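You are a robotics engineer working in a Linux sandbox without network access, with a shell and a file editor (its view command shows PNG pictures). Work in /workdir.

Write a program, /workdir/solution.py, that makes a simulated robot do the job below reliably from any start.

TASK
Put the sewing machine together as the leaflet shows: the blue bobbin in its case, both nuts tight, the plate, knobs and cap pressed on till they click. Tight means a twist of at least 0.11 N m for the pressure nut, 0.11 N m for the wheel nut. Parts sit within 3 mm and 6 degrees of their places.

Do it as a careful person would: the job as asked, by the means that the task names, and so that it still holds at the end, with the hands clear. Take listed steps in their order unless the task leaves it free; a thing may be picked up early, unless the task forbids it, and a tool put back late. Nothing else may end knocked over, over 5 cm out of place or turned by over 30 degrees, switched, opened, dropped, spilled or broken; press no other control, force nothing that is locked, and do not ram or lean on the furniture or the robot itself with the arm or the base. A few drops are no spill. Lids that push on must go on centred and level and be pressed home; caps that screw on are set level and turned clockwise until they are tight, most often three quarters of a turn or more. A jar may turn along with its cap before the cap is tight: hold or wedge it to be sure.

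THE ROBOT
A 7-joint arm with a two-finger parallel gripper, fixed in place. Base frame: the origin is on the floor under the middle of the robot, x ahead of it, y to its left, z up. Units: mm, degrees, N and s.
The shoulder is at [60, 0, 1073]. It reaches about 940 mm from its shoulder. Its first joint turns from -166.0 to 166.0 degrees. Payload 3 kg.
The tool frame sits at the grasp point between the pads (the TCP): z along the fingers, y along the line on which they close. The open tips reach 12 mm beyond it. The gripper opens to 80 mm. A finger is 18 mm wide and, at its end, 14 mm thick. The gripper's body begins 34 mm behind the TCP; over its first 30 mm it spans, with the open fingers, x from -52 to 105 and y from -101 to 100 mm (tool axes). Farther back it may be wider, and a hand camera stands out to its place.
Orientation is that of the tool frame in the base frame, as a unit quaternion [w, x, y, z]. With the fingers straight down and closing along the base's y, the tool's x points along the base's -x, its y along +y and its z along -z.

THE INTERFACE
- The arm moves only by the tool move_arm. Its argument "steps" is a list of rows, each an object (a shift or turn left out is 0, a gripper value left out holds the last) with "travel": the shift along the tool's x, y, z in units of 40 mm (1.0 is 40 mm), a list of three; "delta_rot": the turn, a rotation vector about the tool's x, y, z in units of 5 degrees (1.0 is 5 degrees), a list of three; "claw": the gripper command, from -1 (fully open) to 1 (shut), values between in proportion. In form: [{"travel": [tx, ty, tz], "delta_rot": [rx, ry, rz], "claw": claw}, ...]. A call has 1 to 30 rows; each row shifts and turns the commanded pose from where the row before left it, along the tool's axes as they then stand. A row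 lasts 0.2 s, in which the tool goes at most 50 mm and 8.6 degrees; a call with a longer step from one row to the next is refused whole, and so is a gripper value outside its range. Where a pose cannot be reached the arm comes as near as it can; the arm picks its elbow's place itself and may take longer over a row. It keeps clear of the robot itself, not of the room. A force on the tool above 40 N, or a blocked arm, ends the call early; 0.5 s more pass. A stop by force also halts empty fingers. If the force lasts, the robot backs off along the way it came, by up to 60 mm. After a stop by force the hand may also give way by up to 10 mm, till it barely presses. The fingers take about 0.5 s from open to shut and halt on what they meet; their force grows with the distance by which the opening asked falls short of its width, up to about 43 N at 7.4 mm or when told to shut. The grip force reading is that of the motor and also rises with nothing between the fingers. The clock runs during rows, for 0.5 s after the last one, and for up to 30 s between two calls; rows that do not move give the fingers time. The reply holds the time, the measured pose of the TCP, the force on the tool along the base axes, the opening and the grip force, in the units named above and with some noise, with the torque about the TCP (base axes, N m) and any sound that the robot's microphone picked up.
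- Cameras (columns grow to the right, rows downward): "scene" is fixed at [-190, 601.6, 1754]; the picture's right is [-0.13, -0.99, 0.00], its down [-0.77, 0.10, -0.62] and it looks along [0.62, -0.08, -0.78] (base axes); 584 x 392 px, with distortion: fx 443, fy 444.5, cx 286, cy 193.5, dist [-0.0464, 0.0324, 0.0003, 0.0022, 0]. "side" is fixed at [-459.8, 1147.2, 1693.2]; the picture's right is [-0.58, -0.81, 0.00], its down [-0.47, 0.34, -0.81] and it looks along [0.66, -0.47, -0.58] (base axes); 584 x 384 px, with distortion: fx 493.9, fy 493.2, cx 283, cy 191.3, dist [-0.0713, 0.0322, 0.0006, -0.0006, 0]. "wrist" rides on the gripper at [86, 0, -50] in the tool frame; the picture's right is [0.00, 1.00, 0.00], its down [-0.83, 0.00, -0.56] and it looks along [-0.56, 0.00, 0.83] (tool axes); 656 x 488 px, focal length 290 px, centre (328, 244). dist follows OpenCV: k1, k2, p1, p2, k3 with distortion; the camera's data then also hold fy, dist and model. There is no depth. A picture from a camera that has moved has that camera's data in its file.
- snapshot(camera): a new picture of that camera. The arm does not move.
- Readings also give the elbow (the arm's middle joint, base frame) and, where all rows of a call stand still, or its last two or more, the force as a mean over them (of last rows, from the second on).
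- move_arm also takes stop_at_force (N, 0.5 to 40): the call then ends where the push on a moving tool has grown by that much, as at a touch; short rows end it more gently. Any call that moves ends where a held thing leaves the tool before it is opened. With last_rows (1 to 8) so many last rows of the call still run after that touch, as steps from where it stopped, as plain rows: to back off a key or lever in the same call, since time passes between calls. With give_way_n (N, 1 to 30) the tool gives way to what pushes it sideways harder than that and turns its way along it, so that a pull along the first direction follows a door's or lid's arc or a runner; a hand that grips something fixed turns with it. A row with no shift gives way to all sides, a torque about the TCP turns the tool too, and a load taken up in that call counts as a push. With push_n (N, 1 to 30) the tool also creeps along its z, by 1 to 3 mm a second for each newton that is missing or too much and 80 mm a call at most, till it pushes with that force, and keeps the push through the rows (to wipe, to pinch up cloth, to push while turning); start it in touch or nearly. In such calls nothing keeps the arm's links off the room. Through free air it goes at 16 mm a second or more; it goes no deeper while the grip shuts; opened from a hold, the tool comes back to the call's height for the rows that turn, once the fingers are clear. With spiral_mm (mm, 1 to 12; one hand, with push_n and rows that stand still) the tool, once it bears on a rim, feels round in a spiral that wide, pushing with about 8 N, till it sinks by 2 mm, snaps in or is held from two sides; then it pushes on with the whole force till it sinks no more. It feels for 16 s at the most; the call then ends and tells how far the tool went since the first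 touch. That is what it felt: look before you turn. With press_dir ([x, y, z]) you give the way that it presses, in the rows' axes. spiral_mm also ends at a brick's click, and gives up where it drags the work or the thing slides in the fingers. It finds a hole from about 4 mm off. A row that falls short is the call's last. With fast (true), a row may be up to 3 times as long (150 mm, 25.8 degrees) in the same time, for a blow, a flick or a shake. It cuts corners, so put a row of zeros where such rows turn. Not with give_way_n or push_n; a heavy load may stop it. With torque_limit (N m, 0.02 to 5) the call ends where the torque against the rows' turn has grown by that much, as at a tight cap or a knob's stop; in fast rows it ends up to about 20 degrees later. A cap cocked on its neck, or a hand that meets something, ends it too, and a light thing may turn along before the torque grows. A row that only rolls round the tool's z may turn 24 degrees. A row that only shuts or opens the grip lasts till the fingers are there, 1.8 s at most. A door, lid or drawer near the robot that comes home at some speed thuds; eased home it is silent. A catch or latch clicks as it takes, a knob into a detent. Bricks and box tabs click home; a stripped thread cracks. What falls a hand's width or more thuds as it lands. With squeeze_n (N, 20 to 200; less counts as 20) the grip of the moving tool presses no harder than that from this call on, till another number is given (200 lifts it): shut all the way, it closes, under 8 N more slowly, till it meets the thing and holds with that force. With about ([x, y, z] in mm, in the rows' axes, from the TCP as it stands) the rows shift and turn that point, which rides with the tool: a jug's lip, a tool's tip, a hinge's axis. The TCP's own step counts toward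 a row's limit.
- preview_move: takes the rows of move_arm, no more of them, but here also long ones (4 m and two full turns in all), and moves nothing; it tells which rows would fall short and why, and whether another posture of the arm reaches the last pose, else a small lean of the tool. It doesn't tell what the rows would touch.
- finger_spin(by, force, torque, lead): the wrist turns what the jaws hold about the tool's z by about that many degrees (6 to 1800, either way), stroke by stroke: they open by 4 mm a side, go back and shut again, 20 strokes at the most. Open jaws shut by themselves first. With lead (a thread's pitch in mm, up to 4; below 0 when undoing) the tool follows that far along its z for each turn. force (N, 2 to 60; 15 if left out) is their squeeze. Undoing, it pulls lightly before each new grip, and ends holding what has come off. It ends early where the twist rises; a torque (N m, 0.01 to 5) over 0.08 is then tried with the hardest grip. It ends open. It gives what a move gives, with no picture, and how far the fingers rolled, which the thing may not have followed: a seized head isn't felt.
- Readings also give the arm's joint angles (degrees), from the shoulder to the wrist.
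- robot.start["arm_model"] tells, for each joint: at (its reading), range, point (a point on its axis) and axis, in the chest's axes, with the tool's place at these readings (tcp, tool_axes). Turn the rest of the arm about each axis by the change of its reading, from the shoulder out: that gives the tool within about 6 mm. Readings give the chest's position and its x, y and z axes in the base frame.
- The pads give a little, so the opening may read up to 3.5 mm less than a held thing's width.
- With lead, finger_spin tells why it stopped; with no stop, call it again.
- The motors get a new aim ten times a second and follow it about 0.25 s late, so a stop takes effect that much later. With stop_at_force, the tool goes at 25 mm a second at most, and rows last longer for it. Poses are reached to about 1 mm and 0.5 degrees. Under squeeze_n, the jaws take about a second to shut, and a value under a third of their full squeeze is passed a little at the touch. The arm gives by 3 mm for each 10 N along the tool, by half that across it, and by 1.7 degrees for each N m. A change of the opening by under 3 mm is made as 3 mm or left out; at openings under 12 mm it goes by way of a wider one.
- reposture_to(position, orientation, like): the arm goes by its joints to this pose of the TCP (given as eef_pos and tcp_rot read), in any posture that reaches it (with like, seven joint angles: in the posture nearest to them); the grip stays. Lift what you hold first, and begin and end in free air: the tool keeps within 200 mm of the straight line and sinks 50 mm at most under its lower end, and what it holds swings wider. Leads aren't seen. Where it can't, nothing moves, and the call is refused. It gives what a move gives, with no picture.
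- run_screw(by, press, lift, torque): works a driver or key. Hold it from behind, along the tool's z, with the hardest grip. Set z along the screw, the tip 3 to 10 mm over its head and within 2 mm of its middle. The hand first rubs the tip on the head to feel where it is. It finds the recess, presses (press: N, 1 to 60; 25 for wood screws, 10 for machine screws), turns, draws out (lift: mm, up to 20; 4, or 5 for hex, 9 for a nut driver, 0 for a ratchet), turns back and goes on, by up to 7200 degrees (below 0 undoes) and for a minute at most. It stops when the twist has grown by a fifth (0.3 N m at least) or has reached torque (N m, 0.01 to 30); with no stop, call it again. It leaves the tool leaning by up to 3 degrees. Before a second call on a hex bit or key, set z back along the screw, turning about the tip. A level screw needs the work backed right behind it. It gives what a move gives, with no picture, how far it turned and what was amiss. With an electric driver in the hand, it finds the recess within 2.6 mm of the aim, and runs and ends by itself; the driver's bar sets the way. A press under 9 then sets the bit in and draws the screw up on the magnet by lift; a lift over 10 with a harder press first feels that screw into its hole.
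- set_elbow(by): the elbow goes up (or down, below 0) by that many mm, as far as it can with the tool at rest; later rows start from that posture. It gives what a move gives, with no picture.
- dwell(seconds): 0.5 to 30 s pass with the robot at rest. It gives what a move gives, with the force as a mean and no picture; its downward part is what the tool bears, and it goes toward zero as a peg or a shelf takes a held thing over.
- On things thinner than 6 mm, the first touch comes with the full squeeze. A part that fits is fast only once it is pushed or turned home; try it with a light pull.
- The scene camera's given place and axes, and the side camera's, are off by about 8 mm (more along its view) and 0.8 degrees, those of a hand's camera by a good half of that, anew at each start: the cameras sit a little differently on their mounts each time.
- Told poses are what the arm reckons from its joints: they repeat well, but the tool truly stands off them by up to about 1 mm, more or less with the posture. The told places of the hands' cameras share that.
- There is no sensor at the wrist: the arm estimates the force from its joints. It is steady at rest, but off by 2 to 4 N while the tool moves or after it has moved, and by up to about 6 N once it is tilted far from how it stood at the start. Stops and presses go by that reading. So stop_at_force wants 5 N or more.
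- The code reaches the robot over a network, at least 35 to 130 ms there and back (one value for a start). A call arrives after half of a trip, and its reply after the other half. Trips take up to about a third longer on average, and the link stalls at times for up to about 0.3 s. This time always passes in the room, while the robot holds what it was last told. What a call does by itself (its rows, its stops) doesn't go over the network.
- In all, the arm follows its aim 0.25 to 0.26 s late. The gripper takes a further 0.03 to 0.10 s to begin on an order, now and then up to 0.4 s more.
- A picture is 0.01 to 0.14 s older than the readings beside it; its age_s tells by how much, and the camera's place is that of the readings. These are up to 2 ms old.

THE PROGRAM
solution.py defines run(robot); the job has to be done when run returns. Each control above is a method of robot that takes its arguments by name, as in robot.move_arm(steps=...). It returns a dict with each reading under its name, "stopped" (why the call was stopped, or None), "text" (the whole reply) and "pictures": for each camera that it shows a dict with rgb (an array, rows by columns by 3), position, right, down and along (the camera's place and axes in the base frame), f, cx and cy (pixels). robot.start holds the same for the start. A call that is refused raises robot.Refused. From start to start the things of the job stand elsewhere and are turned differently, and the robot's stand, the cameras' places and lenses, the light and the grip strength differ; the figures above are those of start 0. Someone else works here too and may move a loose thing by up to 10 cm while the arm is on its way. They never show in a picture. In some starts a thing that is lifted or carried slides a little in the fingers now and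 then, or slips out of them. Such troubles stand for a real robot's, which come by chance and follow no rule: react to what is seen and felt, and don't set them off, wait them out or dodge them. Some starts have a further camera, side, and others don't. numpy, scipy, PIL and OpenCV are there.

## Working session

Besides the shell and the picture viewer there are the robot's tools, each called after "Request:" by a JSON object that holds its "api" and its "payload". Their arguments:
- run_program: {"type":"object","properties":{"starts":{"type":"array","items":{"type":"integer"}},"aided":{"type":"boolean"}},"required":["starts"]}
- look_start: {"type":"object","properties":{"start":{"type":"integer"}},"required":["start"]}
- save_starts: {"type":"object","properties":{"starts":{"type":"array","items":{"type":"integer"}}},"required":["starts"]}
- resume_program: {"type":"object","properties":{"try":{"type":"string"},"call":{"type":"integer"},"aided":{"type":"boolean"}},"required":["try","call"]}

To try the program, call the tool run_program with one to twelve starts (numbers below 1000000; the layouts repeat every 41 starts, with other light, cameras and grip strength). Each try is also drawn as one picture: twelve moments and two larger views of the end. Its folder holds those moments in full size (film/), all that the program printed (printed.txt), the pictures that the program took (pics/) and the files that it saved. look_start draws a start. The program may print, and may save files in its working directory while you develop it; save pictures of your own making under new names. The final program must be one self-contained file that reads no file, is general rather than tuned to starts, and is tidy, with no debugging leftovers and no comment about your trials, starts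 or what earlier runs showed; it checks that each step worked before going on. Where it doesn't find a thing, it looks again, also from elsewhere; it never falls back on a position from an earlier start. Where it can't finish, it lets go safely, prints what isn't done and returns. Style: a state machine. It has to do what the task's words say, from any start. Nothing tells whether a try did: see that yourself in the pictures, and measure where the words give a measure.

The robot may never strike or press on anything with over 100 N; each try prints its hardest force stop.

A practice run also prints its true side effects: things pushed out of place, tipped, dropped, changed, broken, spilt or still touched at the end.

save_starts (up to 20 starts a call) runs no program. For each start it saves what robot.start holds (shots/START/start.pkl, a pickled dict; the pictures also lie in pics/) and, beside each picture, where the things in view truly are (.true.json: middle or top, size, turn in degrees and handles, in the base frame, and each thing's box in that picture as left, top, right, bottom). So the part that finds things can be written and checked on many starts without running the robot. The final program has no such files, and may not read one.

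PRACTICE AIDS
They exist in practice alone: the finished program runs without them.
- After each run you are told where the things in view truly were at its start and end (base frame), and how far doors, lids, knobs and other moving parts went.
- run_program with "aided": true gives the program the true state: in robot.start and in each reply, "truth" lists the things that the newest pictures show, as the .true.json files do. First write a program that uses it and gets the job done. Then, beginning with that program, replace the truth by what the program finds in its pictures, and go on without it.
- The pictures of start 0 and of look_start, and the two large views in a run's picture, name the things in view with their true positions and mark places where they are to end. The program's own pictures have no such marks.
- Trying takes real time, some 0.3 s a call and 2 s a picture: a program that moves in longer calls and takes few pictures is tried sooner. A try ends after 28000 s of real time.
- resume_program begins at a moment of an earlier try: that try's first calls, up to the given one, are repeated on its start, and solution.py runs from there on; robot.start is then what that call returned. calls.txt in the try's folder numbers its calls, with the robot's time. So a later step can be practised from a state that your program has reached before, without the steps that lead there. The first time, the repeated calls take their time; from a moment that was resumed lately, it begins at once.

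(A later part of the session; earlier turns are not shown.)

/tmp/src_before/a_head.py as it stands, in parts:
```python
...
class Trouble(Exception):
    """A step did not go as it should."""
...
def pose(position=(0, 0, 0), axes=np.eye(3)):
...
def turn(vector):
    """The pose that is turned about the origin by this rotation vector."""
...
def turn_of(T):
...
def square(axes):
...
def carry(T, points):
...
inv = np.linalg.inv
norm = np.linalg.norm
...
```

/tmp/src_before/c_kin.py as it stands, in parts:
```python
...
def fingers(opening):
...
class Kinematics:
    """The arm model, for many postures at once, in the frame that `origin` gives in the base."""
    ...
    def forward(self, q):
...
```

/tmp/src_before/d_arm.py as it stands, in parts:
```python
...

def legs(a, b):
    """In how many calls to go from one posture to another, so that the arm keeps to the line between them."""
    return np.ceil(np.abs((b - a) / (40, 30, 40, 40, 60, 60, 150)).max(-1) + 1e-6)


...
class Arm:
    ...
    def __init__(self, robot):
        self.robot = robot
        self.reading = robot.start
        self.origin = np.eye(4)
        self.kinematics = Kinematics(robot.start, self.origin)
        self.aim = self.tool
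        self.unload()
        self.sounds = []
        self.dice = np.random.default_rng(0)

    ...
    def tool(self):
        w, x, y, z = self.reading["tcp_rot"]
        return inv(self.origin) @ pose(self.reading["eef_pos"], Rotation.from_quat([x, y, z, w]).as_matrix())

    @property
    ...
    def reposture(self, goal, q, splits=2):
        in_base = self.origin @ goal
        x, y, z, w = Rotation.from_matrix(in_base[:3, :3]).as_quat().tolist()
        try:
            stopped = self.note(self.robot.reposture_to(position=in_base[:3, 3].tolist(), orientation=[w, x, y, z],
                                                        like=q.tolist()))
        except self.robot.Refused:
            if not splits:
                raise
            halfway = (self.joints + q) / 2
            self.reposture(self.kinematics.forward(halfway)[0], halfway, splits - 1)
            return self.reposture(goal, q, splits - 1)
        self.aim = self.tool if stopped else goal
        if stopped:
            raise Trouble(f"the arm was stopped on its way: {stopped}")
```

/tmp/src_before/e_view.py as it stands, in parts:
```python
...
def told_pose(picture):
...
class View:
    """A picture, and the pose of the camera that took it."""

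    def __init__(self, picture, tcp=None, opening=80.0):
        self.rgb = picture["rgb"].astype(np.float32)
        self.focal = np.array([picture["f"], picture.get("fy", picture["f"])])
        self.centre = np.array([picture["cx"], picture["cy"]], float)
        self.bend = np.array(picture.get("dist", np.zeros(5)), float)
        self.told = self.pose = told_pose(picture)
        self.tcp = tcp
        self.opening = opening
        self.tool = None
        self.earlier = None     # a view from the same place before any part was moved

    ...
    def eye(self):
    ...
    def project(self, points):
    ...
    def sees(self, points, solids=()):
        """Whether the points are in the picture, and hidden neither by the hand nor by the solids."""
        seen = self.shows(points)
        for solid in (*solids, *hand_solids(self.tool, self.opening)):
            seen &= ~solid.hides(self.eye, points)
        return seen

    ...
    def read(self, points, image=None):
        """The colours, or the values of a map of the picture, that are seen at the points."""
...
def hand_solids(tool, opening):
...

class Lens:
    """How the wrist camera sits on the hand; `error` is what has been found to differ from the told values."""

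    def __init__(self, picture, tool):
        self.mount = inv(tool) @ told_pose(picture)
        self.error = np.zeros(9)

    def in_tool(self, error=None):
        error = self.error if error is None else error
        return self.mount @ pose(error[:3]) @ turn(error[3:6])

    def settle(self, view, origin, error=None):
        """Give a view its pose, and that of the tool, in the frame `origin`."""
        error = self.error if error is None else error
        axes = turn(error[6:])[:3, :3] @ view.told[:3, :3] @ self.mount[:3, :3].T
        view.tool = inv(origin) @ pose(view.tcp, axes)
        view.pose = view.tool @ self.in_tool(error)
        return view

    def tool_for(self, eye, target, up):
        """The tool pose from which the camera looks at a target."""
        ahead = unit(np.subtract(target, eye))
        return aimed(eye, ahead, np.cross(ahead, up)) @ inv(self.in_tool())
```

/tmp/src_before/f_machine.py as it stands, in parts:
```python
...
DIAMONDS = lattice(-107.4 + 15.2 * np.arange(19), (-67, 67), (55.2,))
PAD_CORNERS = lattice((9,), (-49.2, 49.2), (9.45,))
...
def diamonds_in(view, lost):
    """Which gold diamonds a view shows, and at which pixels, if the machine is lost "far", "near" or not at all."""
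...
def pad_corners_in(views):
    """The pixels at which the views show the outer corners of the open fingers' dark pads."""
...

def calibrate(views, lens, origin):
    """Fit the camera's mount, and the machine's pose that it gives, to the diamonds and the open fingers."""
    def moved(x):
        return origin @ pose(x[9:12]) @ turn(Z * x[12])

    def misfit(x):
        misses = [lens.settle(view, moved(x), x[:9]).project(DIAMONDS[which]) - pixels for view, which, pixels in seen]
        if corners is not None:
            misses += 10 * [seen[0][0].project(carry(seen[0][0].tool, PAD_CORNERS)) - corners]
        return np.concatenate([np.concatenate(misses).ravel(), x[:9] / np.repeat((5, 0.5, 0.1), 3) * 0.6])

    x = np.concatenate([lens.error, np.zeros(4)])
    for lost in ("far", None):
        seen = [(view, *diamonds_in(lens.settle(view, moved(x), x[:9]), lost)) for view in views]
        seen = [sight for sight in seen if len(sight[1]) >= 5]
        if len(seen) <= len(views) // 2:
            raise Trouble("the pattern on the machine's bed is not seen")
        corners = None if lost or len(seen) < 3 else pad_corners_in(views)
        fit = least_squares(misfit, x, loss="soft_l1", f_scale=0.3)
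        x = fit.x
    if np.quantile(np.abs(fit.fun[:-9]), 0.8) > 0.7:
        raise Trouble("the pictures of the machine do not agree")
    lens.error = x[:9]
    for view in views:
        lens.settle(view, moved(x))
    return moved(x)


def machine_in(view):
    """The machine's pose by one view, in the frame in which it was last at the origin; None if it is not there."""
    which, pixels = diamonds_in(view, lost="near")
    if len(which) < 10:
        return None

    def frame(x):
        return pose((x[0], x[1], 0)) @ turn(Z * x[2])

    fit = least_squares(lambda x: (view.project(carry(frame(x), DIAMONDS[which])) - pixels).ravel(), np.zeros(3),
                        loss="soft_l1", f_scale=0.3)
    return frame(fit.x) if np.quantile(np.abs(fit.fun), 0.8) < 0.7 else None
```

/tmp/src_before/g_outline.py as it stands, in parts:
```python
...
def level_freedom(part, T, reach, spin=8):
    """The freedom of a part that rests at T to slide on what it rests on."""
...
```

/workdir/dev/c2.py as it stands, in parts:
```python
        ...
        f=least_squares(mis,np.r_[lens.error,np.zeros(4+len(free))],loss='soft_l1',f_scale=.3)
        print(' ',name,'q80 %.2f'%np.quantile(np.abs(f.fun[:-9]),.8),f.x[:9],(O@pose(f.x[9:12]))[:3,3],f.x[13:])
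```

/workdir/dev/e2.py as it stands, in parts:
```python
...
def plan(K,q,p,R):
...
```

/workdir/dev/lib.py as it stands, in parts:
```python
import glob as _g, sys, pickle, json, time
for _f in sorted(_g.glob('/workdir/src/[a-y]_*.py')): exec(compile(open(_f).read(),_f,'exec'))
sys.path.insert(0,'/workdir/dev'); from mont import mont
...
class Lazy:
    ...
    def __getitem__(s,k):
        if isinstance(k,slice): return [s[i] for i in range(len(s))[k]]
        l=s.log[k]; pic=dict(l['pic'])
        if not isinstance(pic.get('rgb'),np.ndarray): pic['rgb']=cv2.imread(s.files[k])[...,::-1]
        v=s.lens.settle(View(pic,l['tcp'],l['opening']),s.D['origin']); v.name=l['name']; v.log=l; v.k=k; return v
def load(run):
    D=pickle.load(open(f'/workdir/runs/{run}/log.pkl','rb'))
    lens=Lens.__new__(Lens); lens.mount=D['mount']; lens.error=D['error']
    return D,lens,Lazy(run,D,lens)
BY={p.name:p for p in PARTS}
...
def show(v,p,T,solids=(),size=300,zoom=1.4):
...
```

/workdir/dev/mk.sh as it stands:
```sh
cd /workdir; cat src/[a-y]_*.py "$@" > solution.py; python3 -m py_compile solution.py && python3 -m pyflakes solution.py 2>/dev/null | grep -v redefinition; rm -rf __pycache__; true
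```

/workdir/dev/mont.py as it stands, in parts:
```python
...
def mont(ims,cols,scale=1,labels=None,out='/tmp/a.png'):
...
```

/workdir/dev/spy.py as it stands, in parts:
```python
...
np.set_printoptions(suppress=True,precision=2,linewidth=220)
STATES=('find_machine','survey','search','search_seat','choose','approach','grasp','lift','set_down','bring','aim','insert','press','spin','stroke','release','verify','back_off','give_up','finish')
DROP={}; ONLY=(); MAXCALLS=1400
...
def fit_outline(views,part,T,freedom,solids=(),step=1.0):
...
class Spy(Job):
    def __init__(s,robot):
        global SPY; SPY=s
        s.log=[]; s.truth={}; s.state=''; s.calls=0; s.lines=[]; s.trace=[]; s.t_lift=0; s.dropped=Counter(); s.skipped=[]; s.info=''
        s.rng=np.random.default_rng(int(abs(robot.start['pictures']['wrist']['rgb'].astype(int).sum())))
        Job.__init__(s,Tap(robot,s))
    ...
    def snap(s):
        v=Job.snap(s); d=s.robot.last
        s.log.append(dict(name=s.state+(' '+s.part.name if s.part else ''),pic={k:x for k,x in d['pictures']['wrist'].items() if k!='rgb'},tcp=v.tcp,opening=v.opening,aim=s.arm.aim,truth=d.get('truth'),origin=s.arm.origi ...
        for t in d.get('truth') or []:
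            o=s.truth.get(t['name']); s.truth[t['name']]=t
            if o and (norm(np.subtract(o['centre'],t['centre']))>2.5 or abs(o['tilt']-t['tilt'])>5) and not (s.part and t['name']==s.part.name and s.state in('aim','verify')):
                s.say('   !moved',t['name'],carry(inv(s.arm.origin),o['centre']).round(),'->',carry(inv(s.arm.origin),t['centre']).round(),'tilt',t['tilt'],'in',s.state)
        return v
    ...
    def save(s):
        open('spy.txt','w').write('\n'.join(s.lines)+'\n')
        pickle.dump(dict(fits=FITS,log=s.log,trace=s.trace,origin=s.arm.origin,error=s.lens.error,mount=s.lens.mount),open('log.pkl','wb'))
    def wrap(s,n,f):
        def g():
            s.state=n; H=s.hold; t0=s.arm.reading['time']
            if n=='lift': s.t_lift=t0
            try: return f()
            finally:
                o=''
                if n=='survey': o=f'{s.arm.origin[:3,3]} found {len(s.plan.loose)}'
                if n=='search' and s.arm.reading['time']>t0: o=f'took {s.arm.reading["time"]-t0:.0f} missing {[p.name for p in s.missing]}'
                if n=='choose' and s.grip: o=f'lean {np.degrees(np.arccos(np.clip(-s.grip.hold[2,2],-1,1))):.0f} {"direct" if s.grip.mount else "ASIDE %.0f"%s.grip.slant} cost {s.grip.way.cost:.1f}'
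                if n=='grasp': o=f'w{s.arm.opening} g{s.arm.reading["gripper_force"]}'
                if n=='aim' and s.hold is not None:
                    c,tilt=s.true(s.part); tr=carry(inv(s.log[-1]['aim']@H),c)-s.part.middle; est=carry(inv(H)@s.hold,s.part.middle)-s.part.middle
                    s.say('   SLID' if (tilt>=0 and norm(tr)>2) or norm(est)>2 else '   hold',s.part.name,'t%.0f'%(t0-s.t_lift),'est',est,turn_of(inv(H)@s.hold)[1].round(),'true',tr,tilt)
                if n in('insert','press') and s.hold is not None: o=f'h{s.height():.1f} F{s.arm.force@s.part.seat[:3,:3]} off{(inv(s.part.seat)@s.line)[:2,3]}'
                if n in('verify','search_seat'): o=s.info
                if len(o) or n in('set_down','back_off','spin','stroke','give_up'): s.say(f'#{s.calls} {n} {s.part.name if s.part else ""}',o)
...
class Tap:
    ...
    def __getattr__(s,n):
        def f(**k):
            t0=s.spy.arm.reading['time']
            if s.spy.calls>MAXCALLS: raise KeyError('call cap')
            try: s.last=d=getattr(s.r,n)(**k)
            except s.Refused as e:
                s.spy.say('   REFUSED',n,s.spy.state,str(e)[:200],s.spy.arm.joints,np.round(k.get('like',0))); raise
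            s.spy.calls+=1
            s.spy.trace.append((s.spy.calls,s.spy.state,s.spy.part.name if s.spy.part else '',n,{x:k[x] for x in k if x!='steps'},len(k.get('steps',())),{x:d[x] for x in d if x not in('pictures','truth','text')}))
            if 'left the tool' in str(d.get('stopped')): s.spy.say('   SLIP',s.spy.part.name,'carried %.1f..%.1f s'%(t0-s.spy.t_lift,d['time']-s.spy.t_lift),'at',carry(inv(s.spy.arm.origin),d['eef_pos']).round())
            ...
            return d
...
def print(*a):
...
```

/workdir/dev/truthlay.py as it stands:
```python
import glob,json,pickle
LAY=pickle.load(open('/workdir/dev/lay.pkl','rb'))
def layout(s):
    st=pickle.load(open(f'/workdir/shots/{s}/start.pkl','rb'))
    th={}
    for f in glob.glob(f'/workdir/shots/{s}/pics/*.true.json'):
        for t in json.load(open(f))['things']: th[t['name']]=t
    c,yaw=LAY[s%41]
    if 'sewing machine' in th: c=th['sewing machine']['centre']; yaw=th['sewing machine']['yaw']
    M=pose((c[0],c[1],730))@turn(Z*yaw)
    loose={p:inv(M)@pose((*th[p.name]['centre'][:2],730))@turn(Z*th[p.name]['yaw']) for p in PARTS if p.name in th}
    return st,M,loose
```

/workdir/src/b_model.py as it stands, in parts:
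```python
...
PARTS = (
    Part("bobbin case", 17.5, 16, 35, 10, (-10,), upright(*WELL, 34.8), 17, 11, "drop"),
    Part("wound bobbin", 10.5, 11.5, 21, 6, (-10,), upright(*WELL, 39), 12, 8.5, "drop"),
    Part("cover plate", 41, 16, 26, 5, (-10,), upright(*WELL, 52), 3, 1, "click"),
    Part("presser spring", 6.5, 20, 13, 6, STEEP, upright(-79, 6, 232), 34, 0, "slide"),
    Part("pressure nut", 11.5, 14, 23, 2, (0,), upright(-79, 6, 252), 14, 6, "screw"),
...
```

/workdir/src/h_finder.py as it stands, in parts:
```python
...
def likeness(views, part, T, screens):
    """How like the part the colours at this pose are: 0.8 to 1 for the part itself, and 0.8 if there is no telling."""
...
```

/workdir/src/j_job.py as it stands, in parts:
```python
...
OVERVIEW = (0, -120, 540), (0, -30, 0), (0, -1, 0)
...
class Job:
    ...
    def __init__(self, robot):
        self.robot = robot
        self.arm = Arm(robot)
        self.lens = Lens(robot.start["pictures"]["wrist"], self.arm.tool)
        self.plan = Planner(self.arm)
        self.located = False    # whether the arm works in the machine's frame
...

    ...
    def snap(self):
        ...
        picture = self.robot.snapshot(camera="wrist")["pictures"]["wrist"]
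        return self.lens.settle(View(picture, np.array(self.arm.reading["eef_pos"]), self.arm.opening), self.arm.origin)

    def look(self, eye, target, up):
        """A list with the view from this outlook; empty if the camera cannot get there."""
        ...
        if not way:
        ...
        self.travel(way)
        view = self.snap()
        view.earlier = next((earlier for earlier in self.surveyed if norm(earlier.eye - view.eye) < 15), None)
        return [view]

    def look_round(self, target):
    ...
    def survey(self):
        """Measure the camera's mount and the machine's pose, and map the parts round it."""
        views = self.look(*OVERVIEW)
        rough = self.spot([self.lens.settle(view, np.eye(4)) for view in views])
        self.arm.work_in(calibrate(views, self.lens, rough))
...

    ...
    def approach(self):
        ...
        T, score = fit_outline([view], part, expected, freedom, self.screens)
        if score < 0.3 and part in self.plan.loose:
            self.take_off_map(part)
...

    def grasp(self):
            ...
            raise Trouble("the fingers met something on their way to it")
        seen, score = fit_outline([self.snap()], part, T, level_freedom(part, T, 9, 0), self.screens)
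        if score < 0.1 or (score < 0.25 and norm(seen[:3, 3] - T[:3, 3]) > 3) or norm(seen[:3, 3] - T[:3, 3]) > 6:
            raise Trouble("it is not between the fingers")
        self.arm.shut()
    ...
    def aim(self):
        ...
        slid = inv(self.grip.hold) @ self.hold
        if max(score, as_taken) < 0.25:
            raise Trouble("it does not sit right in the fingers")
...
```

View /tmp/a.png

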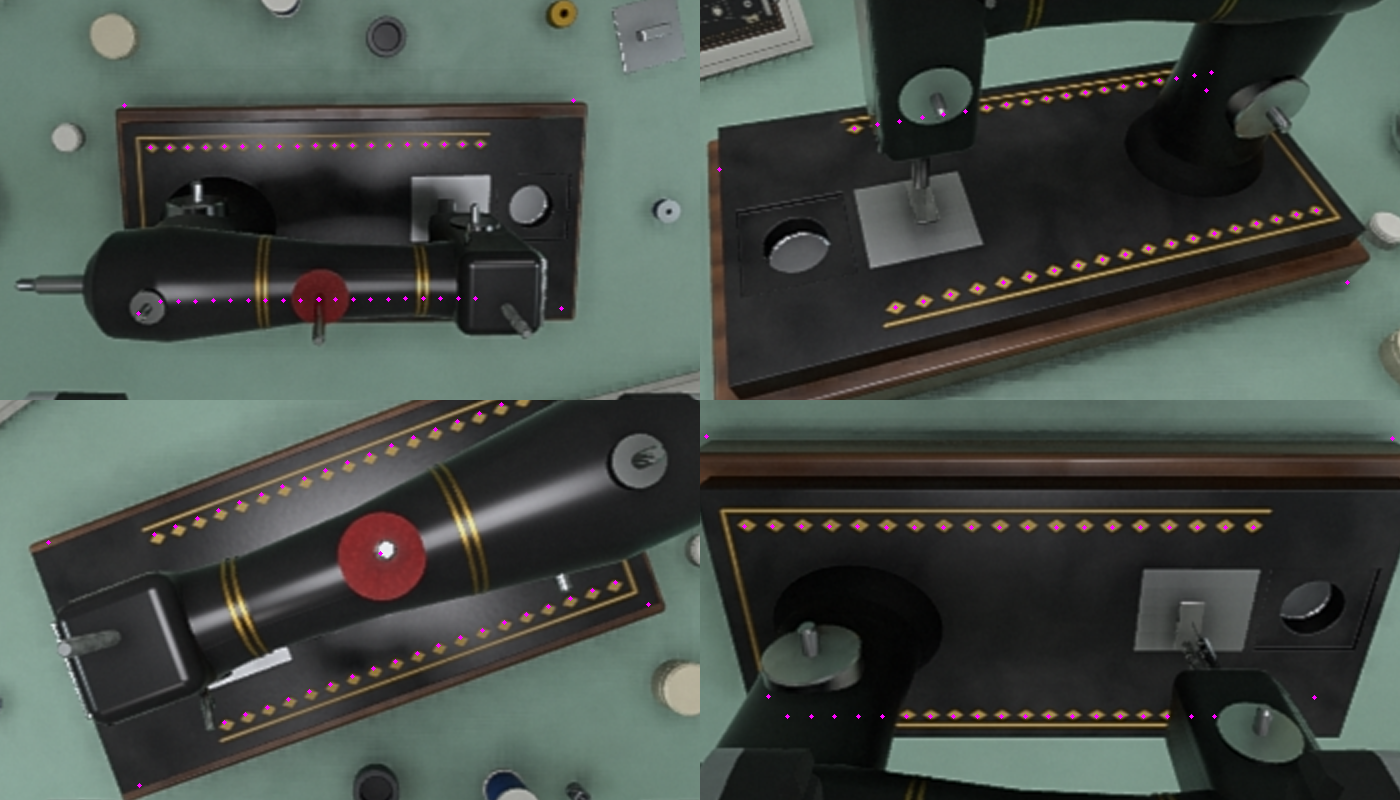

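```bash
cd /workdir; cat > dev/c4.py <<'E'
exec(open('/workdir/dev/lib.py').read())
NOM=pose((86,0,-50),square(np.array([[0,1,0],[-.83,0,-.56],[-.56,0,.83]]).T))
def tool_of(d):
    w,x,y,z=d['tcp_rot']; return pose(d['eef_pos'],Rotation.from_quat([x,y,z,w]).as_matrix())
def readings(D):
    tr={c:d for c,s,_,n,k,_,d in D['trace']}; return [tr[l['call']-1] for l in D['log']]
if __name__=='__main__' and not hasattr(sys,'q'):
  for run in sys.argv[1:]:
    D,lens,V=load(run); print(run); R=readings(D)
    for k in range(7):
        T=tool_of(R[k]); C=told_pose(D['log'][k]['pic']); N=T@NOM
        print(k,'base d',C[:3,3]-N[:3,3],turn_of(C@inv(N)),'tool d',(C[:3,3]-N[:3,3])@T[:3,:3],turn_of(C@inv(N))@T[:3,:3],np.round(R[k]['joint angles']))
    print(R[0]['tcp_rot'],R[0]['eef_pos'],D['log'][0]['pic'])
E
python3 dev/c4.py 029_start8 029_start1 | sed 's/\. / /g; s/  */ /g' | cut -c1-330
```

```text
029_start8
0 base d [-0.4 0.89 0.72] [ 0.13 -0.21 0.01] tool d [ 0.01 0.92 -0.79] [ 0.05 -0.24 0.01] [ 41 23 -2 67 -2 114 -5.]
1 base d [-0.16 0.74 0.78] [-0.12 -0.16 -0.06] tool d [ 0.76 0.69 -0.36] [ 0.01 -0.21 0.03] [ 46 2 1 119 34 62 56.]
2 base d [-0.29 0.86 0.62] [-0.12 0.17 -0.03] tool d [ 0.7 -0.85 -0.08] [-0.02 -0.21 -0.02] [ 56 -15 3 162 -134 45 -28.]
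3 base d [-0.42 0.54 0.81] [-0.18 0.13 0.1 ] tool d [ 0.55 -0.89 -0.14] [ 0.02 -0.24 -0.04] [ 21 -13 -2 159 132 43 45.]
4 base d [-0.62 1.07 0.98] [ 0.08 0.04 -0.06] tool d [-0.66 -0.12 -1.43] [-0.03 -0.08 0.06] [ 31 6 -1 114 -34 56 -67.]
5 base d [-0.42 1.24 0.73] [-0.13 0.18 -0.08] tool d [ 0.48 -1.32 -0.51] [-0.08 -0.21 0.05] [ 35 -5 4 134 -16 20 -151.]
6 base d [-0.5 0.69 0.73] [ 0.15 -0.27 -0.05] tool d [-0.03 0.84 -0.74] [ 0.08 -0.29 0.06] [ 29 3 9 123 -2 62 -6.]
[-0.199, -0.364, 0.906, -0.081] [511.8, 360.2, 1187.4] {'position': array([ 470.1, 321.7, 1269.6]), 'right': array([-0.69, 0.72, -0 ]), 'down': array([0.71, 0.68, 0.16]), 'along': array([ 0.12, 0.11, -0.99]), 'f': 290.1, 'cx': 328.0, 'cy': 244.0, 'age_s': 0.025}
029_start1
0 base d [-0.55 0.07 0.79] [ 0.15 -0.09 0.05] tool d [ 0.64 0.43 -0.57] [-0.03 -0.17 -0.06] [ 31 18 13 75 -4 112 -0.]
1 base d [-0.41 -0.46 0.78] [-0.04 -0.11 0.06] tool d [ 0.54 -0.46 -0.69] [ 0.02 -0.11 -0.08] [ 37 1 9 120 34 63 55.]
2 base d [-1.08 -0.29 0.54] [0 0.17 0.06] tool d [ 0.18 -0.23 -1.21] [ 0.1 -0.14 0.06] [ 17 -22 43 162 -139 35 -14.]
3 base d [-0.86 -0.58 0.64] [-0.07 0.12 0.12] tool d [ 0.12 -0.4 -1.15] [ 0.08 -0.16 0.01] [ 16 -13 0 159 128 44 47.]
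4 base d [-0.41 -0.36 0.79] [0.19 0.19 0.09] tool d [ 0.51 0.4 -0.71] [-0.04 -0.27 -0.08] [ 28 6 1 116 -34 55 -68.]
5 base d [-0.45 0.05 0.59] [-0.01 0.17 0.05] tool d [-0.02 -0.26 -0.7 ] [ 0.07 -0.16 -0 ] [ 41 -6 -3 136 -16 19 -154.]
6 base d [-0.56 0.04 0.8 ] [ 0.1 -0.17 0.11] tool d [ 0.47 0.43 -0.75] [ 0.06 -0.19 -0.1 ] [ 33 2 4 124 -2 62 -8.]
[-0.198, -0.364, 0.907, -0.08] [482.4, 362.0, 1188.1] {'position': array([ 440.4, 322.5, 1270.2]), 'right': array([-0.69, 0.72, -0 ]), 'down': array([0.71, 0.68, 0.17]), 'along': array([ 0.12, 0.11, -0.99]), 'f': 290.1, 'cx': 328.0, 'cy': 244.0, 'age_s': 0.054}
```

```bash
cd /workdir; cat > dev/c5.py <<'E'
import sys; sys.q=1
exec(open('/workdir/dev/c4.py').read())
for run in sys.argv[1:]:
    D,lens,V=load(run); S=V[:7]; O=D['origin']; R=readings(D)[:7]; print(run)
    st=layout(int(run.split('start')[1])%41)[0]; K=Kinematics(st,np.eye(4)); Q=np.array([r['joint angles'] for r in R])
    seen=[(v,*diamonds_in(v,None)) for v in S]; c=pad_corners_in(S)
    for name,free in (('base',range(6,9)),('joints',range(13,20)),('joints+f',range(13,21)),('j+base',[6,7,8,*range(13,20)])):
        free=[0,1,2,3,4,5,9,10,11,12,*free]
        def mis(y):
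            x=np.zeros(21); x[free]=y; M=O@pose(x[9:12])@turn(Z*x[12]); r=[]; E=K.forward(Q+x[13:20])@inv(K.forward(Q))
            for (v,w,px),e in zip(seen,E):
                v.focal=np.full(2,290.1+x[20]); lens.settle(v,inv(e)@M,x[:9]); r.append(v.project(DIAMONDS[w])-px)
            r+=10*[S[0].project(carry(S[0].tool,PAD_CORNERS))-c]; mis.E=E; mis.x=x
            return np.concatenate([np.concatenate(r).ravel(),x[:9]/np.repeat((5,.5,.1),3)*.6,x[13:20]/.2*.6])
        f=least_squares(mis,np.r_[lens.error[:6],np.zeros(len(free)-6)],loss='soft_l1',f_scale=.3); mis(f.x); x=mis.x
        print(' ',name,'q80 %.2f'%np.quantile(np.abs(f.fun[:-16]),.8),x[:6],(O@pose(x[9:12]))[:3,3],x[13:])
E
python3 dev/c5.py 029_start8 029_start1 029_start14
```

```text
029_start8
  base q80 0.53 [-8.01 -3.01  3.5  -0.1   0.28 -0.15] [545.33 408.49 731.1 ] [0. 0. 0. 0. 0. 0. 0. 0.]
  joints q80 0.10 [-7.42 -2.55  3.31  0.2   0.02 -0.03] [544.72 409.95 729.99] [-0.   -0.2   0.19  0.14 -0.01 -0.23 -0.35  0.  ]
  joints+f q80 0.09 [-7.41 -2.56  3.4   0.2   0.02 -0.03] [544.61 409.89 730.18] [-0.   -0.19  0.19  0.14 -0.01 -0.22 -0.36 -0.29]
  j+base q80 0.07 [-7.49 -2.56  3.32  0.2   0.06 -0.04] [544.28 410.54 729.48] [-0.   -0.11  0.21  0.1  -0.01 -0.23 -0.29  0.  ]
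029_start1
  base q80 0.13 [ 2.39  3.34  3.73 -0.32  0.36  0.28] [545.1  409.64 730.14] [0. 0. 0. 0. 0. 0. 0. 0.]
  joints q80 0.11 [ 2.51  3.31  3.73 -0.34  0.31  0.32] [545.26 409.3  730.64] [-0.   -0.05 -0.07  0.02  0.02  0.02 -0.06  0.  ]
  joints+f q80 0.11 [ 2.5   3.3   3.78 -0.35  0.32  0.32] [545.25 409.21 730.81] [-0.   -0.05 -0.07  0.02  0.02  0.02 -0.06 -0.16]
  j+base q80 0.09 [ 2.59  3.31  3.73 -0.34  0.27  0.33] [545.51 408.82 730.28] [-0.   -0.01 -0.09  0.02  0.04  0.01 -0.13  0.  ]
029_start14
  base q80 0.11 [ 1.77  5.07  0.2  -0.26  0.34 -0.05] [615.32 409.66 730.2 ] [0. 0. 0. 0. 0. 0. 0. 0.]
  joints q80 0.07 [ 1.67  5.03  0.19 -0.28  0.39 -0.06] [616.99 408.01 730.8 ] [-0.   -0.02 -0.17 -0.02 -0.06  0.02  0.01  0.  ]
  joints+f q80 0.06 [ 1.67  5.02  0.32 -0.29  0.39 -0.06] [616.79 408.01 731.14] [ 0.   -0.03 -0.16 -0.02 -0.06  0.03  0.01 -0.38]
  j+base q80 0.07 [ 1.67  5.03  0.19 -0.28  0.39 -0.06] [617.02 408.02 730.75] [-0.   -0.01 -0.17 -0.03 -0.05  0.02  0.01  0.  ]
```

```bash
cd /workdir; cat > dev/c6.py <<'E'
import sys; sys.q=1
exec(open('/workdir/dev/c4.py').read())
for run in sys.argv[1:]:
    D,lens,V=load(run); O=D['origin']; R=readings(D)
    if run=='029_start8': del V.files[7]
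    st=layout(int(run.split('start')[1])%41)[0]; K=Kinematics(st,np.eye(4)); Q=np.array([r['joint angles'] for r in R])
    S=V[:7]; seen=[(v,*diamonds_in(v,None)) for v in S]; c=pad_corners_in(S)
    ks=[k for k,l in enumerate(D['log']) if k>6 and l['name'].split()[0] in('approach','grasp','aim','verify')][:70]
    test=[(v,*diamonds_in(v,None)) for v in (V[k] for k in ks)]; test=[t for t in test if len(t[1])>=6 and t[0].eye[2]<330]
    pairs=[(V[k],V[k+1]) for k in ks if D['log'][k]['name'].startswith('approach') and D['log'][k+1]['name'].startswith('grasp')][:12]
    o=f'{run[4:]} n{len(test)}'
    for name,free,sg in (('base',range(6,9),1),('j.2',range(13,20),.2),('j.1',range(13,20),.1),('j.05',range(13,20),.05),('j.1+z',range(13,20),.1)):
        free=[0,1,2,3,4,5,9,10,11,12,*free]
        def put(views,x):
            M=O@pose(x[9:12])@turn(Z*x[12]); q=Q[[v.k for v in views]]; E=K.forward(q+x[13:20])@inv(K.forward(q))
            for v,e in zip(views,E): lens.settle(v,inv(e)@M,x[:9])
            return M
        def mis(y):
            x=np.zeros(20); x[free]=y; M=put(S,x); r=[v.project(DIAMONDS[w])-px for v,w,px in seen]
            r+=10*[S[0].project(carry(S[0].tool,PAD_CORNERS))-c]; mis.x=x
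            return np.concatenate([np.concatenate(r).ravel(),x[:9]/np.repeat((5,.5,.1),3)*.6,x[13:20]/sg*.6,[(M[2,3]-730)*('z' in name)]*3])
        f=least_squares(mis,np.r_[lens.error[:6],np.zeros(len(free)-6)],loss='soft_l1',f_scale=.3); mis(f.x); x=mis.x
        put([t[0] for t in test],x); e=[norm(((v.project(DIAMONDS[w])-px)*norm(DIAMONDS[w]-v.eye,axis=1)[:,None]/290).mean(0)) for v,w,px in test]
        d=[]
        for a,g in pairs:
            p=BY[a.name[9:]]; put([a,g],x); T=a.log['loose'][p.name]; fr=level_freedom(p,T,7); T,_=fit_outline([a],p,T,fr); T2,_=fit_outline([g],p,T,fr); d.append(norm(T[:3,3]-T2[:3,3]))
        o+=f' | {name} {np.mean(e):.2f} {np.max(e):.1f}; {np.median(d):.1f} {np.quantile(d,.85):.1f}'
    print(o,flush=True)
E
export OMP_NUM_THREADS=1; (python3 dev/c6.py 029_start8 029_start1 029_start11 > /tmp/o1 2>&1 & python3 dev/c6.py 029_start13 029_start14 029_start15 028_start2 > /tmp/o2 2>&1; wait); cat /tmp/o1 /tmp/o2
```

```text
start8 n3 | base 0.66 0.8; 4.7 5.2 | j.2 0.33 0.4; 0.4 0.5 | j.1 0.18 0.3; 0.6 0.6 | j.05 0.32 0.4; 1.0 1.1 | j.1+z 0.26 0.3; 0.5 0.6
start1 n13 | base 0.28 0.4; 0.4 0.7 | j.2 0.53 1.0; 0.5 0.8 | j.1 0.40 0.7; 0.5 0.8 | j.05 0.35 0.5; 0.5 0.8 | j.1+z 0.34 0.6; 0.5 0.8
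start11 n13 | base 0.55 0.9; 0.3 0.5 | j.2 0.87 1.2; 0.5 1.5 | j.1 0.80 1.1; 0.6 1.5 | j.05 0.68 0.9; 0.5 0.8 | j.1+z 0.76 1.0; 0.5 1.5
start13 n15 | base 0.47 0.7; 0.5 0.6 | j.2 0.79 1.6; 0.6 0.8 | j.1 0.60 1.2; 0.6 0.9 | j.05 0.39 0.7; 0.5 0.7 | j.1+z 0.42 0.7; 0.5 0.7
start14 n17 | base 0.54 1.2; 0.4 0.6 | j.2 0.59 1.3; 0.2 0.7 | j.1 0.46 1.1; 0.3 0.4 | j.05 0.39 1.1; 0.3 0.5 | j.1+z 0.50 0.8; 0.2 0.4
start15 n16 | base 0.33 0.8; 0.4 1.5 | j.2 0.99 1.3; 0.4 1.2 | j.1 0.91 1.2; 0.3 0.6 | j.05 0.81 1.1; 0.4 0.7 | j.1+z 0.81 1.1; 0.4 0.6
start2 n3 | base 1.37 1.7; 0.3 0.5 | j.2 0.58 0.8; 0.3 0.3 | j.1 0.46 0.7; 0.3 0.4 | j.05 0.29 0.5; 0.3 0.3 | j.1+z 0.46 0.7; 0.4 0.5
```

```bash
cd /workdir; cat > dev/g2.py <<'E'
exec(open('/workdir/dev/lib.py').read())
D,lens,V=load('029_start1'); ims=[]
for k in (77,78,86):
    v=V[k]; p=BY['reel cap']; T=V[k-(k!=77)].log['loose'][p.name]; ims.append(show(v,p,T,zoom=2.2)); ims.append(show(v,p,fit_outline([v],p,T,level_freedom(p,T,9,0))[0],zoom=2.2))
mont(ims,6,.8)
import collections; S=collections.defaultdict(list)
for r in sorted(_g.glob('/workdir/runs/029*')):
    if 'start8' in r: continue
    for st,n,sc,d,k,fz in pickle.load(open(r+'/log.pkl','rb'))['fits']:
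        if not(st=='aim' and fz<5): S[st,n].append((sc,norm(d[:2])))
for st in ('approach','grasp','aim','verify'): print(st,'; '.join(f'{p.name[-8:]} {min(s for s,_ in S[st,p.name]):.2f}/{np.median([s for s,_ in S[st,p.name]]):.2f} {max(d for _,d in S[st,p.name]):.0f}' for p in PARTS))
E
python3 dev/g2.py; cp -r src src_v3; cp dev/lib.py dev/lib_v3.py; sed -i 's#/workdir/src/#/workdir/src_v3/#' dev/lib_v3.py
python3 - <<'E'
import os; os.chdir('/workdir')
s=open('src/e_view.py').read()
s=s.replace('''    def __init__(self, picture, tcp=None, opening=80.0):''','''    def __init__(self, picture, reading=None):''')
s=s.replace('''        self.tcp = tcp
        self.opening = opening
        self.tool = None
''','''        self.reading = reading  # the arm's, for a picture of the wrist camera
        self.tool = None
''')
s=s.replace("hand_solids(self.tool, self.opening)",'hand_solids(self.tool, self.reading["grip_width"])')
old=s[s.index("class Lens:"):s.index("    def tool_for(")]
new='''class Calibration:
    """What is found to differ from the told values: the wrist camera's place and turn, and the joints' zeros."""
    SPREAD = np.repeat((5, 0.5, 0.07), (3, 3, 7))

    def __init__(self, start):
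        self.kinematics = Kinematics(start, np.eye(4))
        self.mount = inv(told_tool(start)) @ told_pose(start["pictures"]["wrist"])
        self.error = np.zeros(13)

    @property
    def in_tool(self):
        return self.mount @ pose(self.error[:3]) @ turn(self.error[3:6])

    def bias(self, q):
        """What takes the told pose of the tool to its true one in this posture, in the base frame."""
        told, true = self.kinematics.forward(np.array([q, q + self.error[6:]]))
        return true @ inv(told)

    def settle(self, view, origin):
        """Give a view its pose, and that of the tool, in the frame `origin`."""
        told = pose(view.reading["eef_pos"], view.told[:3, :3] @ self.mount[:3, :3].T)
        view.tool = inv(origin) @ self.bias(view.reading["joint angles"]) @ told
        view.pose = view.tool @ self.in_tool
        return view

'''
s=s.replace(old,new).replace("inv(self.in_tool())","inv(self.in_tool)")
open('src/e_view.py','w').write(s)

s=open('src/f_machine.py').read()
old=s[s.index("def calibrate("):s.index("def machine_in(")]
new='''def calibrate(views, calibration, origin):
    """Fit the calibration, and the machine's pose that it gives, to the diamonds and the open fingers."""
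    def assume(x):
        calibration.error, frame = x[4:], origin @ pose(x[:3]) @ turn(Z * x[3])
        for view in views:
            calibration.settle(view, frame)
        return frame

    def misfit(x):
        assume(x)
        misses = [view.project(DIAMONDS[which]) - pixels for view, which, pixels in seen]
        if corners is not None:
            misses += 10 * [views[0].project(carry(views[0].tool, PAD_CORNERS)) - corners]
        return np.concatenate([np.concatenate(misses).ravel(), x[4:] / calibration.SPREAD * 0.6])

    x = np.concatenate([np.zeros(4), calibration.error])
    for lost in ("far", None):
        assume(x)
        seen = [sight for sight in ((view, *diamonds_in(view, lost)) for view in views) if len(sight[1]) >= 5]
        if len(seen) <= len(views) // 2:
            raise Trouble("the pattern on the machine's bed is not seen")
        corners = None if lost or len(seen) < 3 else pad_corners_in(views)
        fit = least_squares(misfit, x, loss="soft_l1", f_scale=0.3)
        x = fit.x
    if np.quantile(np.abs(fit.fun), 0.8) > 0.6:
        raise Trouble("the pictures of the machine do not agree")
    return assume(x)


'''
s=s.replace(old,new)
open('src/f_machine.py','w').write(s)

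s=open('src/d_arm.py').read()
s=s.replace('''def legs(a, b):''','''def told_tool(reading):
    w, x, y, z = reading["tcp_rot"]
    return pose(reading["eef_pos"], Rotation.from_quat([x, y, z, w]).as_matrix())


def legs(a, b):''')
s=s.replace('''        self.reading = robot.start
''','''        self.reading = robot.start
        self.calibration = Calibration(robot.start)
''')
s=s.replace('''        w, x, y, z = self.reading["tcp_rot"]
        return inv(self.origin) @ pose(self.reading["eef_pos"], Rotation.from_quat([x, y, z, w]).as_matrix())
''','''        return inv(self.origin) @ self.calibration.bias(self.joints) @ told_tool(self.reading)
''')
s=s.replace("        in_base = self.origin @ goal\n","        in_base = inv(self.calibration.bias(q)) @ self.origin @ goal\n")
open('src/d_arm.py','w').write(s)

s=open('src/j_job.py').read()
s=s.replace('''        self.lens = Lens(robot.start["pictures"]["wrist"], self.arm.tool)
''','''        self.calibration = self.arm.calibration
''')
s=s.replace('''View(picture, np.array(self.arm.reading["eef_pos"]), self.arm.opening)''','View(picture, self.arm.reading)')
s=s.replace("self.lens","self.calibration")
s=s.replace('''        views = self.look(*OVERVIEW)
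        rough''','''        self.calibration.error = self.calibration.error * 0
        views = self.look(*OVERVIEW)
        rough''')
open('src/j_job.py','w').write(s)

s=open('dev/spy.py').read()
s=s.replace("tcp=v.tcp,opening=v.opening,","reading={k:v.reading[k] for k in('eef_pos','tcp_rot','grip_width','joint angles')},shot=s.shots,")
s=s.replace("error=s.lens.error,mount=s.lens.mount","error=s.calibration.error,start={k:x for k,x in s.robot.start.items() if k not in('pictures','truth')},mount=s.calibration.mount")
s=s.replace("s.calls=0;","s.calls=0; s.shots=0;").replace("            s.spy.calls+=1\n","            s.spy.calls+=1; s.spy.shots+=k.get('camera')=='wrist'\n")
s=s.replace("found {len(s.plan.loose)}'","found {len(s.plan.loose)} {s.calibration.error[6:]}'")
open('dev/spy.py','w').write(s)
s=open('dev/lib.py').read()
s=s.replace("cv2.imread(s.files[k])","cv2.imread(s.files[l['shot']-1])").replace("View(pic,l['tcp'],l['opening'])","View(pic,l['reading'])").replace("lens=Lens.__new__(Lens);","lens=Calibration.__new__(Calibration); lens.kinematics=Kinematics(D['start'],np.eye(4));")
open('dev/lib.py','w').write(s)
E
grep -n "opening\|\.tcp\|Lens\|lens" src/e_view.py src/f_machine.py src/g_outline.py src/h_finder.py
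```

```text
approach bin case 0.57/0.61 0; d bobbin 0.61/0.66 1; er plate 0.48/0.52 2; r spring 0.54/0.60 3; sure nut 0.62/0.64 1; tch knob 0.44/0.61 1; ion knob 0.03/0.57 7; nd wheel 0.57/0.65 1; heel nut 0.40/0.54 1; y bobbin 0.62/0.67 1; ead reel 0.03/0.62 2; reel cap 0.35/0.54 1
grasp bin case 0.56/0.59 1; d bobbin 0.64/0.66 1; er plate 0.35/0.49 1; r spring 0.39/0.47 2; sure nut 0.57/0.59 1; tch knob 0.38/0.43 1; ion knob 0.47/0.54 1; nd wheel 0.41/0.57 0; heel nut 0.43/0.49 1; y bobbin 0.51/nan 1; ead reel 0.51/0.62 1; reel cap 0.39/0.45 12
aim bin case 0.29/0.36 0; d bobbin 0.62/0.63 0; er plate 0.61/0.63 0; r spring 0.53/0.62 0; sure nut 0.64/0.68 0; tch knob 0.46/0.51 5; ion knob 0.46/0.53 1; nd wheel 0.39/0.64 1; heel nut 0.55/0.56 2; y bobbin 0.67/0.71 0; ead reel 0.57/0.60 0; reel cap 0.40/0.46 0
verify bin case 0.47/0.50 1; d bobbin 0.65/0.70 1; er plate 0.67/0.71 1; r spring 0.37/0.50 1; sure nut 0.54/0.58 1; tch knob 0.63/0.67 1; ion knob 0.51/0.57 0; nd wheel 0.45/0.48 2; heel nut 0.49/0.53 1; y bobbin 0.56/0.58 1; ead reel 0.54/0.59 1; reel cap 0.41/0.48 0
src/e_view.py:69:def hand_solids(tool, opening):
src/e_view.py:72:    return [body] + [Solid(tool @ pose((0, side * (opening / 2 + thick - 0.5), z)), (wide, thick, long))
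```

View /tmp/a.png

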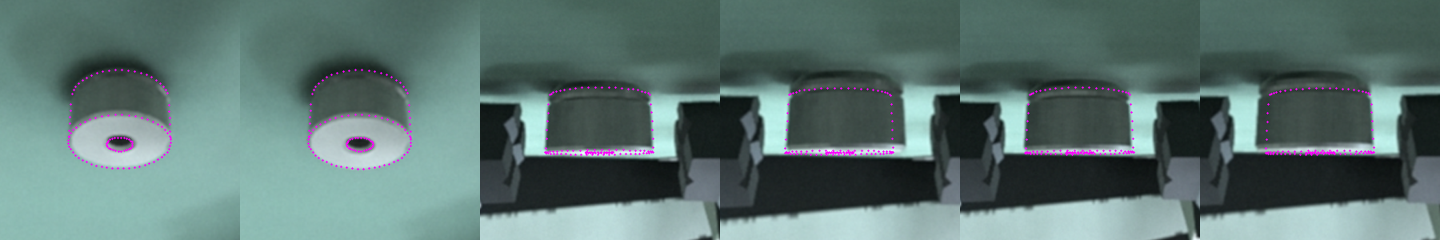

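```bash
cd /workdir; python3 - <<'E'
s=open('src/j_job.py').read()
old=s[s.index("        seen, score = fit_outline([self.snap()], part, T, level_freedom(part, T, 9, 0)"):s.index('            raise Trouble("it is not between the fingers")')]
new='''        view = self.snap()
        here, nearby = (fit_outline([view], part, T, level_freedom(part, T, reach, 0), self.screens)[1] for reach in (3, 12))
        if here < max(0.12, 0.55 * nearby):
'''
s=s.replace(old,new)
s=s.replace("if score < 0.3 and part in self.plan.loose:","if score < 0.22 and part in self.plan.loose:")
s=s.replace("if max(score, as_taken) < 0.25:","if max(score, as_taken) < 0.17:")
open('src/j_job.py','w').write(s)
E
cat > dev/v2.py <<'E'
exec(open('/workdir/dev/lib_v3.py').read())
import collections; S=collections.defaultdict(list)
for run in sys.argv[1:]:
    D,lens,V=load(run); N=[l['name'] for l in D['log']]
    for p in PARTS:
        ks=[k for k,n in enumerate(N) if n=='verify '+p.name][-2:]
        if len(ks)<2: continue
        fr=(1,1,6,0,0,0); T0=p.seat@pose(Z*2); a,b=V[ks[0]],V[ks[1]]
        one=[fit_outline(v,p,T0,fr) for v in([a],[b],[a,b])]
        emp=[V[k] for k in range(ks[0]) if norm(D['log'][k]['pic']['position']-D['log'][ks[1]]['pic']['position'])<15][-1:]
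        e=fit_outline(emp,p,T0,fr)[1] if emp else np.nan
        S[p.name].append([*(s for _,s in one),e,(inv(p.seat)@one[2][0])[2,3],likeness([a,b],p,p.seat,[]),likeness(emp,p,p.seat,[])])
for n,x in S.items(): x=np.array(x); print(f'{n:15s} min near/far/both',np.nanmin(x[:,:3],0),'empty max %.2f'%np.nanmax(x[:,3]),'dz',x[:,4].round(1),'like %.2f empty %.2f'%(x[:,5].min(),x[:,6].max()))
E
python3 dev/v2.py 029_start1 029_start11 029_start13 029_start14 029_start15 025_start3 025_start24
```

```text
bobbin case     min near/far/both [0.45 0.52 0.47] empty max 0.39 dz [ 0.   0.1 -0.2  0.5 -0.4 -0.1 -0.1] like 0.57 empty 0.56
wound bobbin    min near/far/both [0.61 0.7  0.65] empty max 0.45 dz [-0.1  0.   0.1 -0.1 -0.4 -0.5 -0.3] like 0.49 empty 0.32
cover plate     min near/far/both [0.65 0.71 0.67] empty max 0.30 dz [ 0.4  0.1  0.2 -0.3 -0.2 -0.2 -0.4] like 0.80 empty 0.45
presser spring  min near/far/both [0.41 0.46 0.37] empty max 0.25 dz [-0.4 -0.7  0.3  8.1 -0.2  0.2 -0.6] like 0.80 empty 0.81
pressure nut    min near/far/both [0.59 0.5  0.54] empty max 0.22 dz [-0.8 -0.6 -0.4 -0.8 -0.8 -0.8 -0.5] like 0.77 empty 0.30
stitch knob     min near/far/both [0.57 0.68 0.63] empty max 0.14 dz [1.9 1.8 1.4 1.5 2.1 1.7 0.4] like 0.68 empty 0.41
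tension knob    min near/far/both [0.53 0.51 0.51] empty max 0.24 dz [0.5 0.6 0.7 0.5 0.2 0.3 0.8] like 0.56 empty 0.37
hand wheel      min near/far/both [0.62 0.34 0.45] empty max 0.18 dz [-0.3 -1.9 -0.2 -0.5 -2.9  0.2  0.2] like 0.85 empty 0.80
wheel nut       min near/far/both [0.64 0.37 0.49] empty max 0.32 dz [1.1 0.6 0.4 0.9 1.1 0.4 0.8] like 0.50 empty 0.80
empty bobbin    min near/far/both [0.58 0.49 0.56] empty max 0.29 dz [-0.2 -0.3 -0.4  0.2 -0.6 -0.3  0.1] like 0.74 empty 0.87
thread reel     min near/far/both [0.5  0.62 0.54] empty max 0.26 dz [ 0.2  0.1  0.3 -0.1  0.2  0.2  0.1] like 0.91 empty 0.42
reel cap        min near/far/both [0.36 0.47 0.41] empty max 0.44 dz [ 1.2  1.4  1.4  1.1  1.2  1.  -0.9] like 0.92 empty 0.88
```

```bash
cd /workdir; sh dev/mk.sh dev/spy.py
```

```text
(no output)
```

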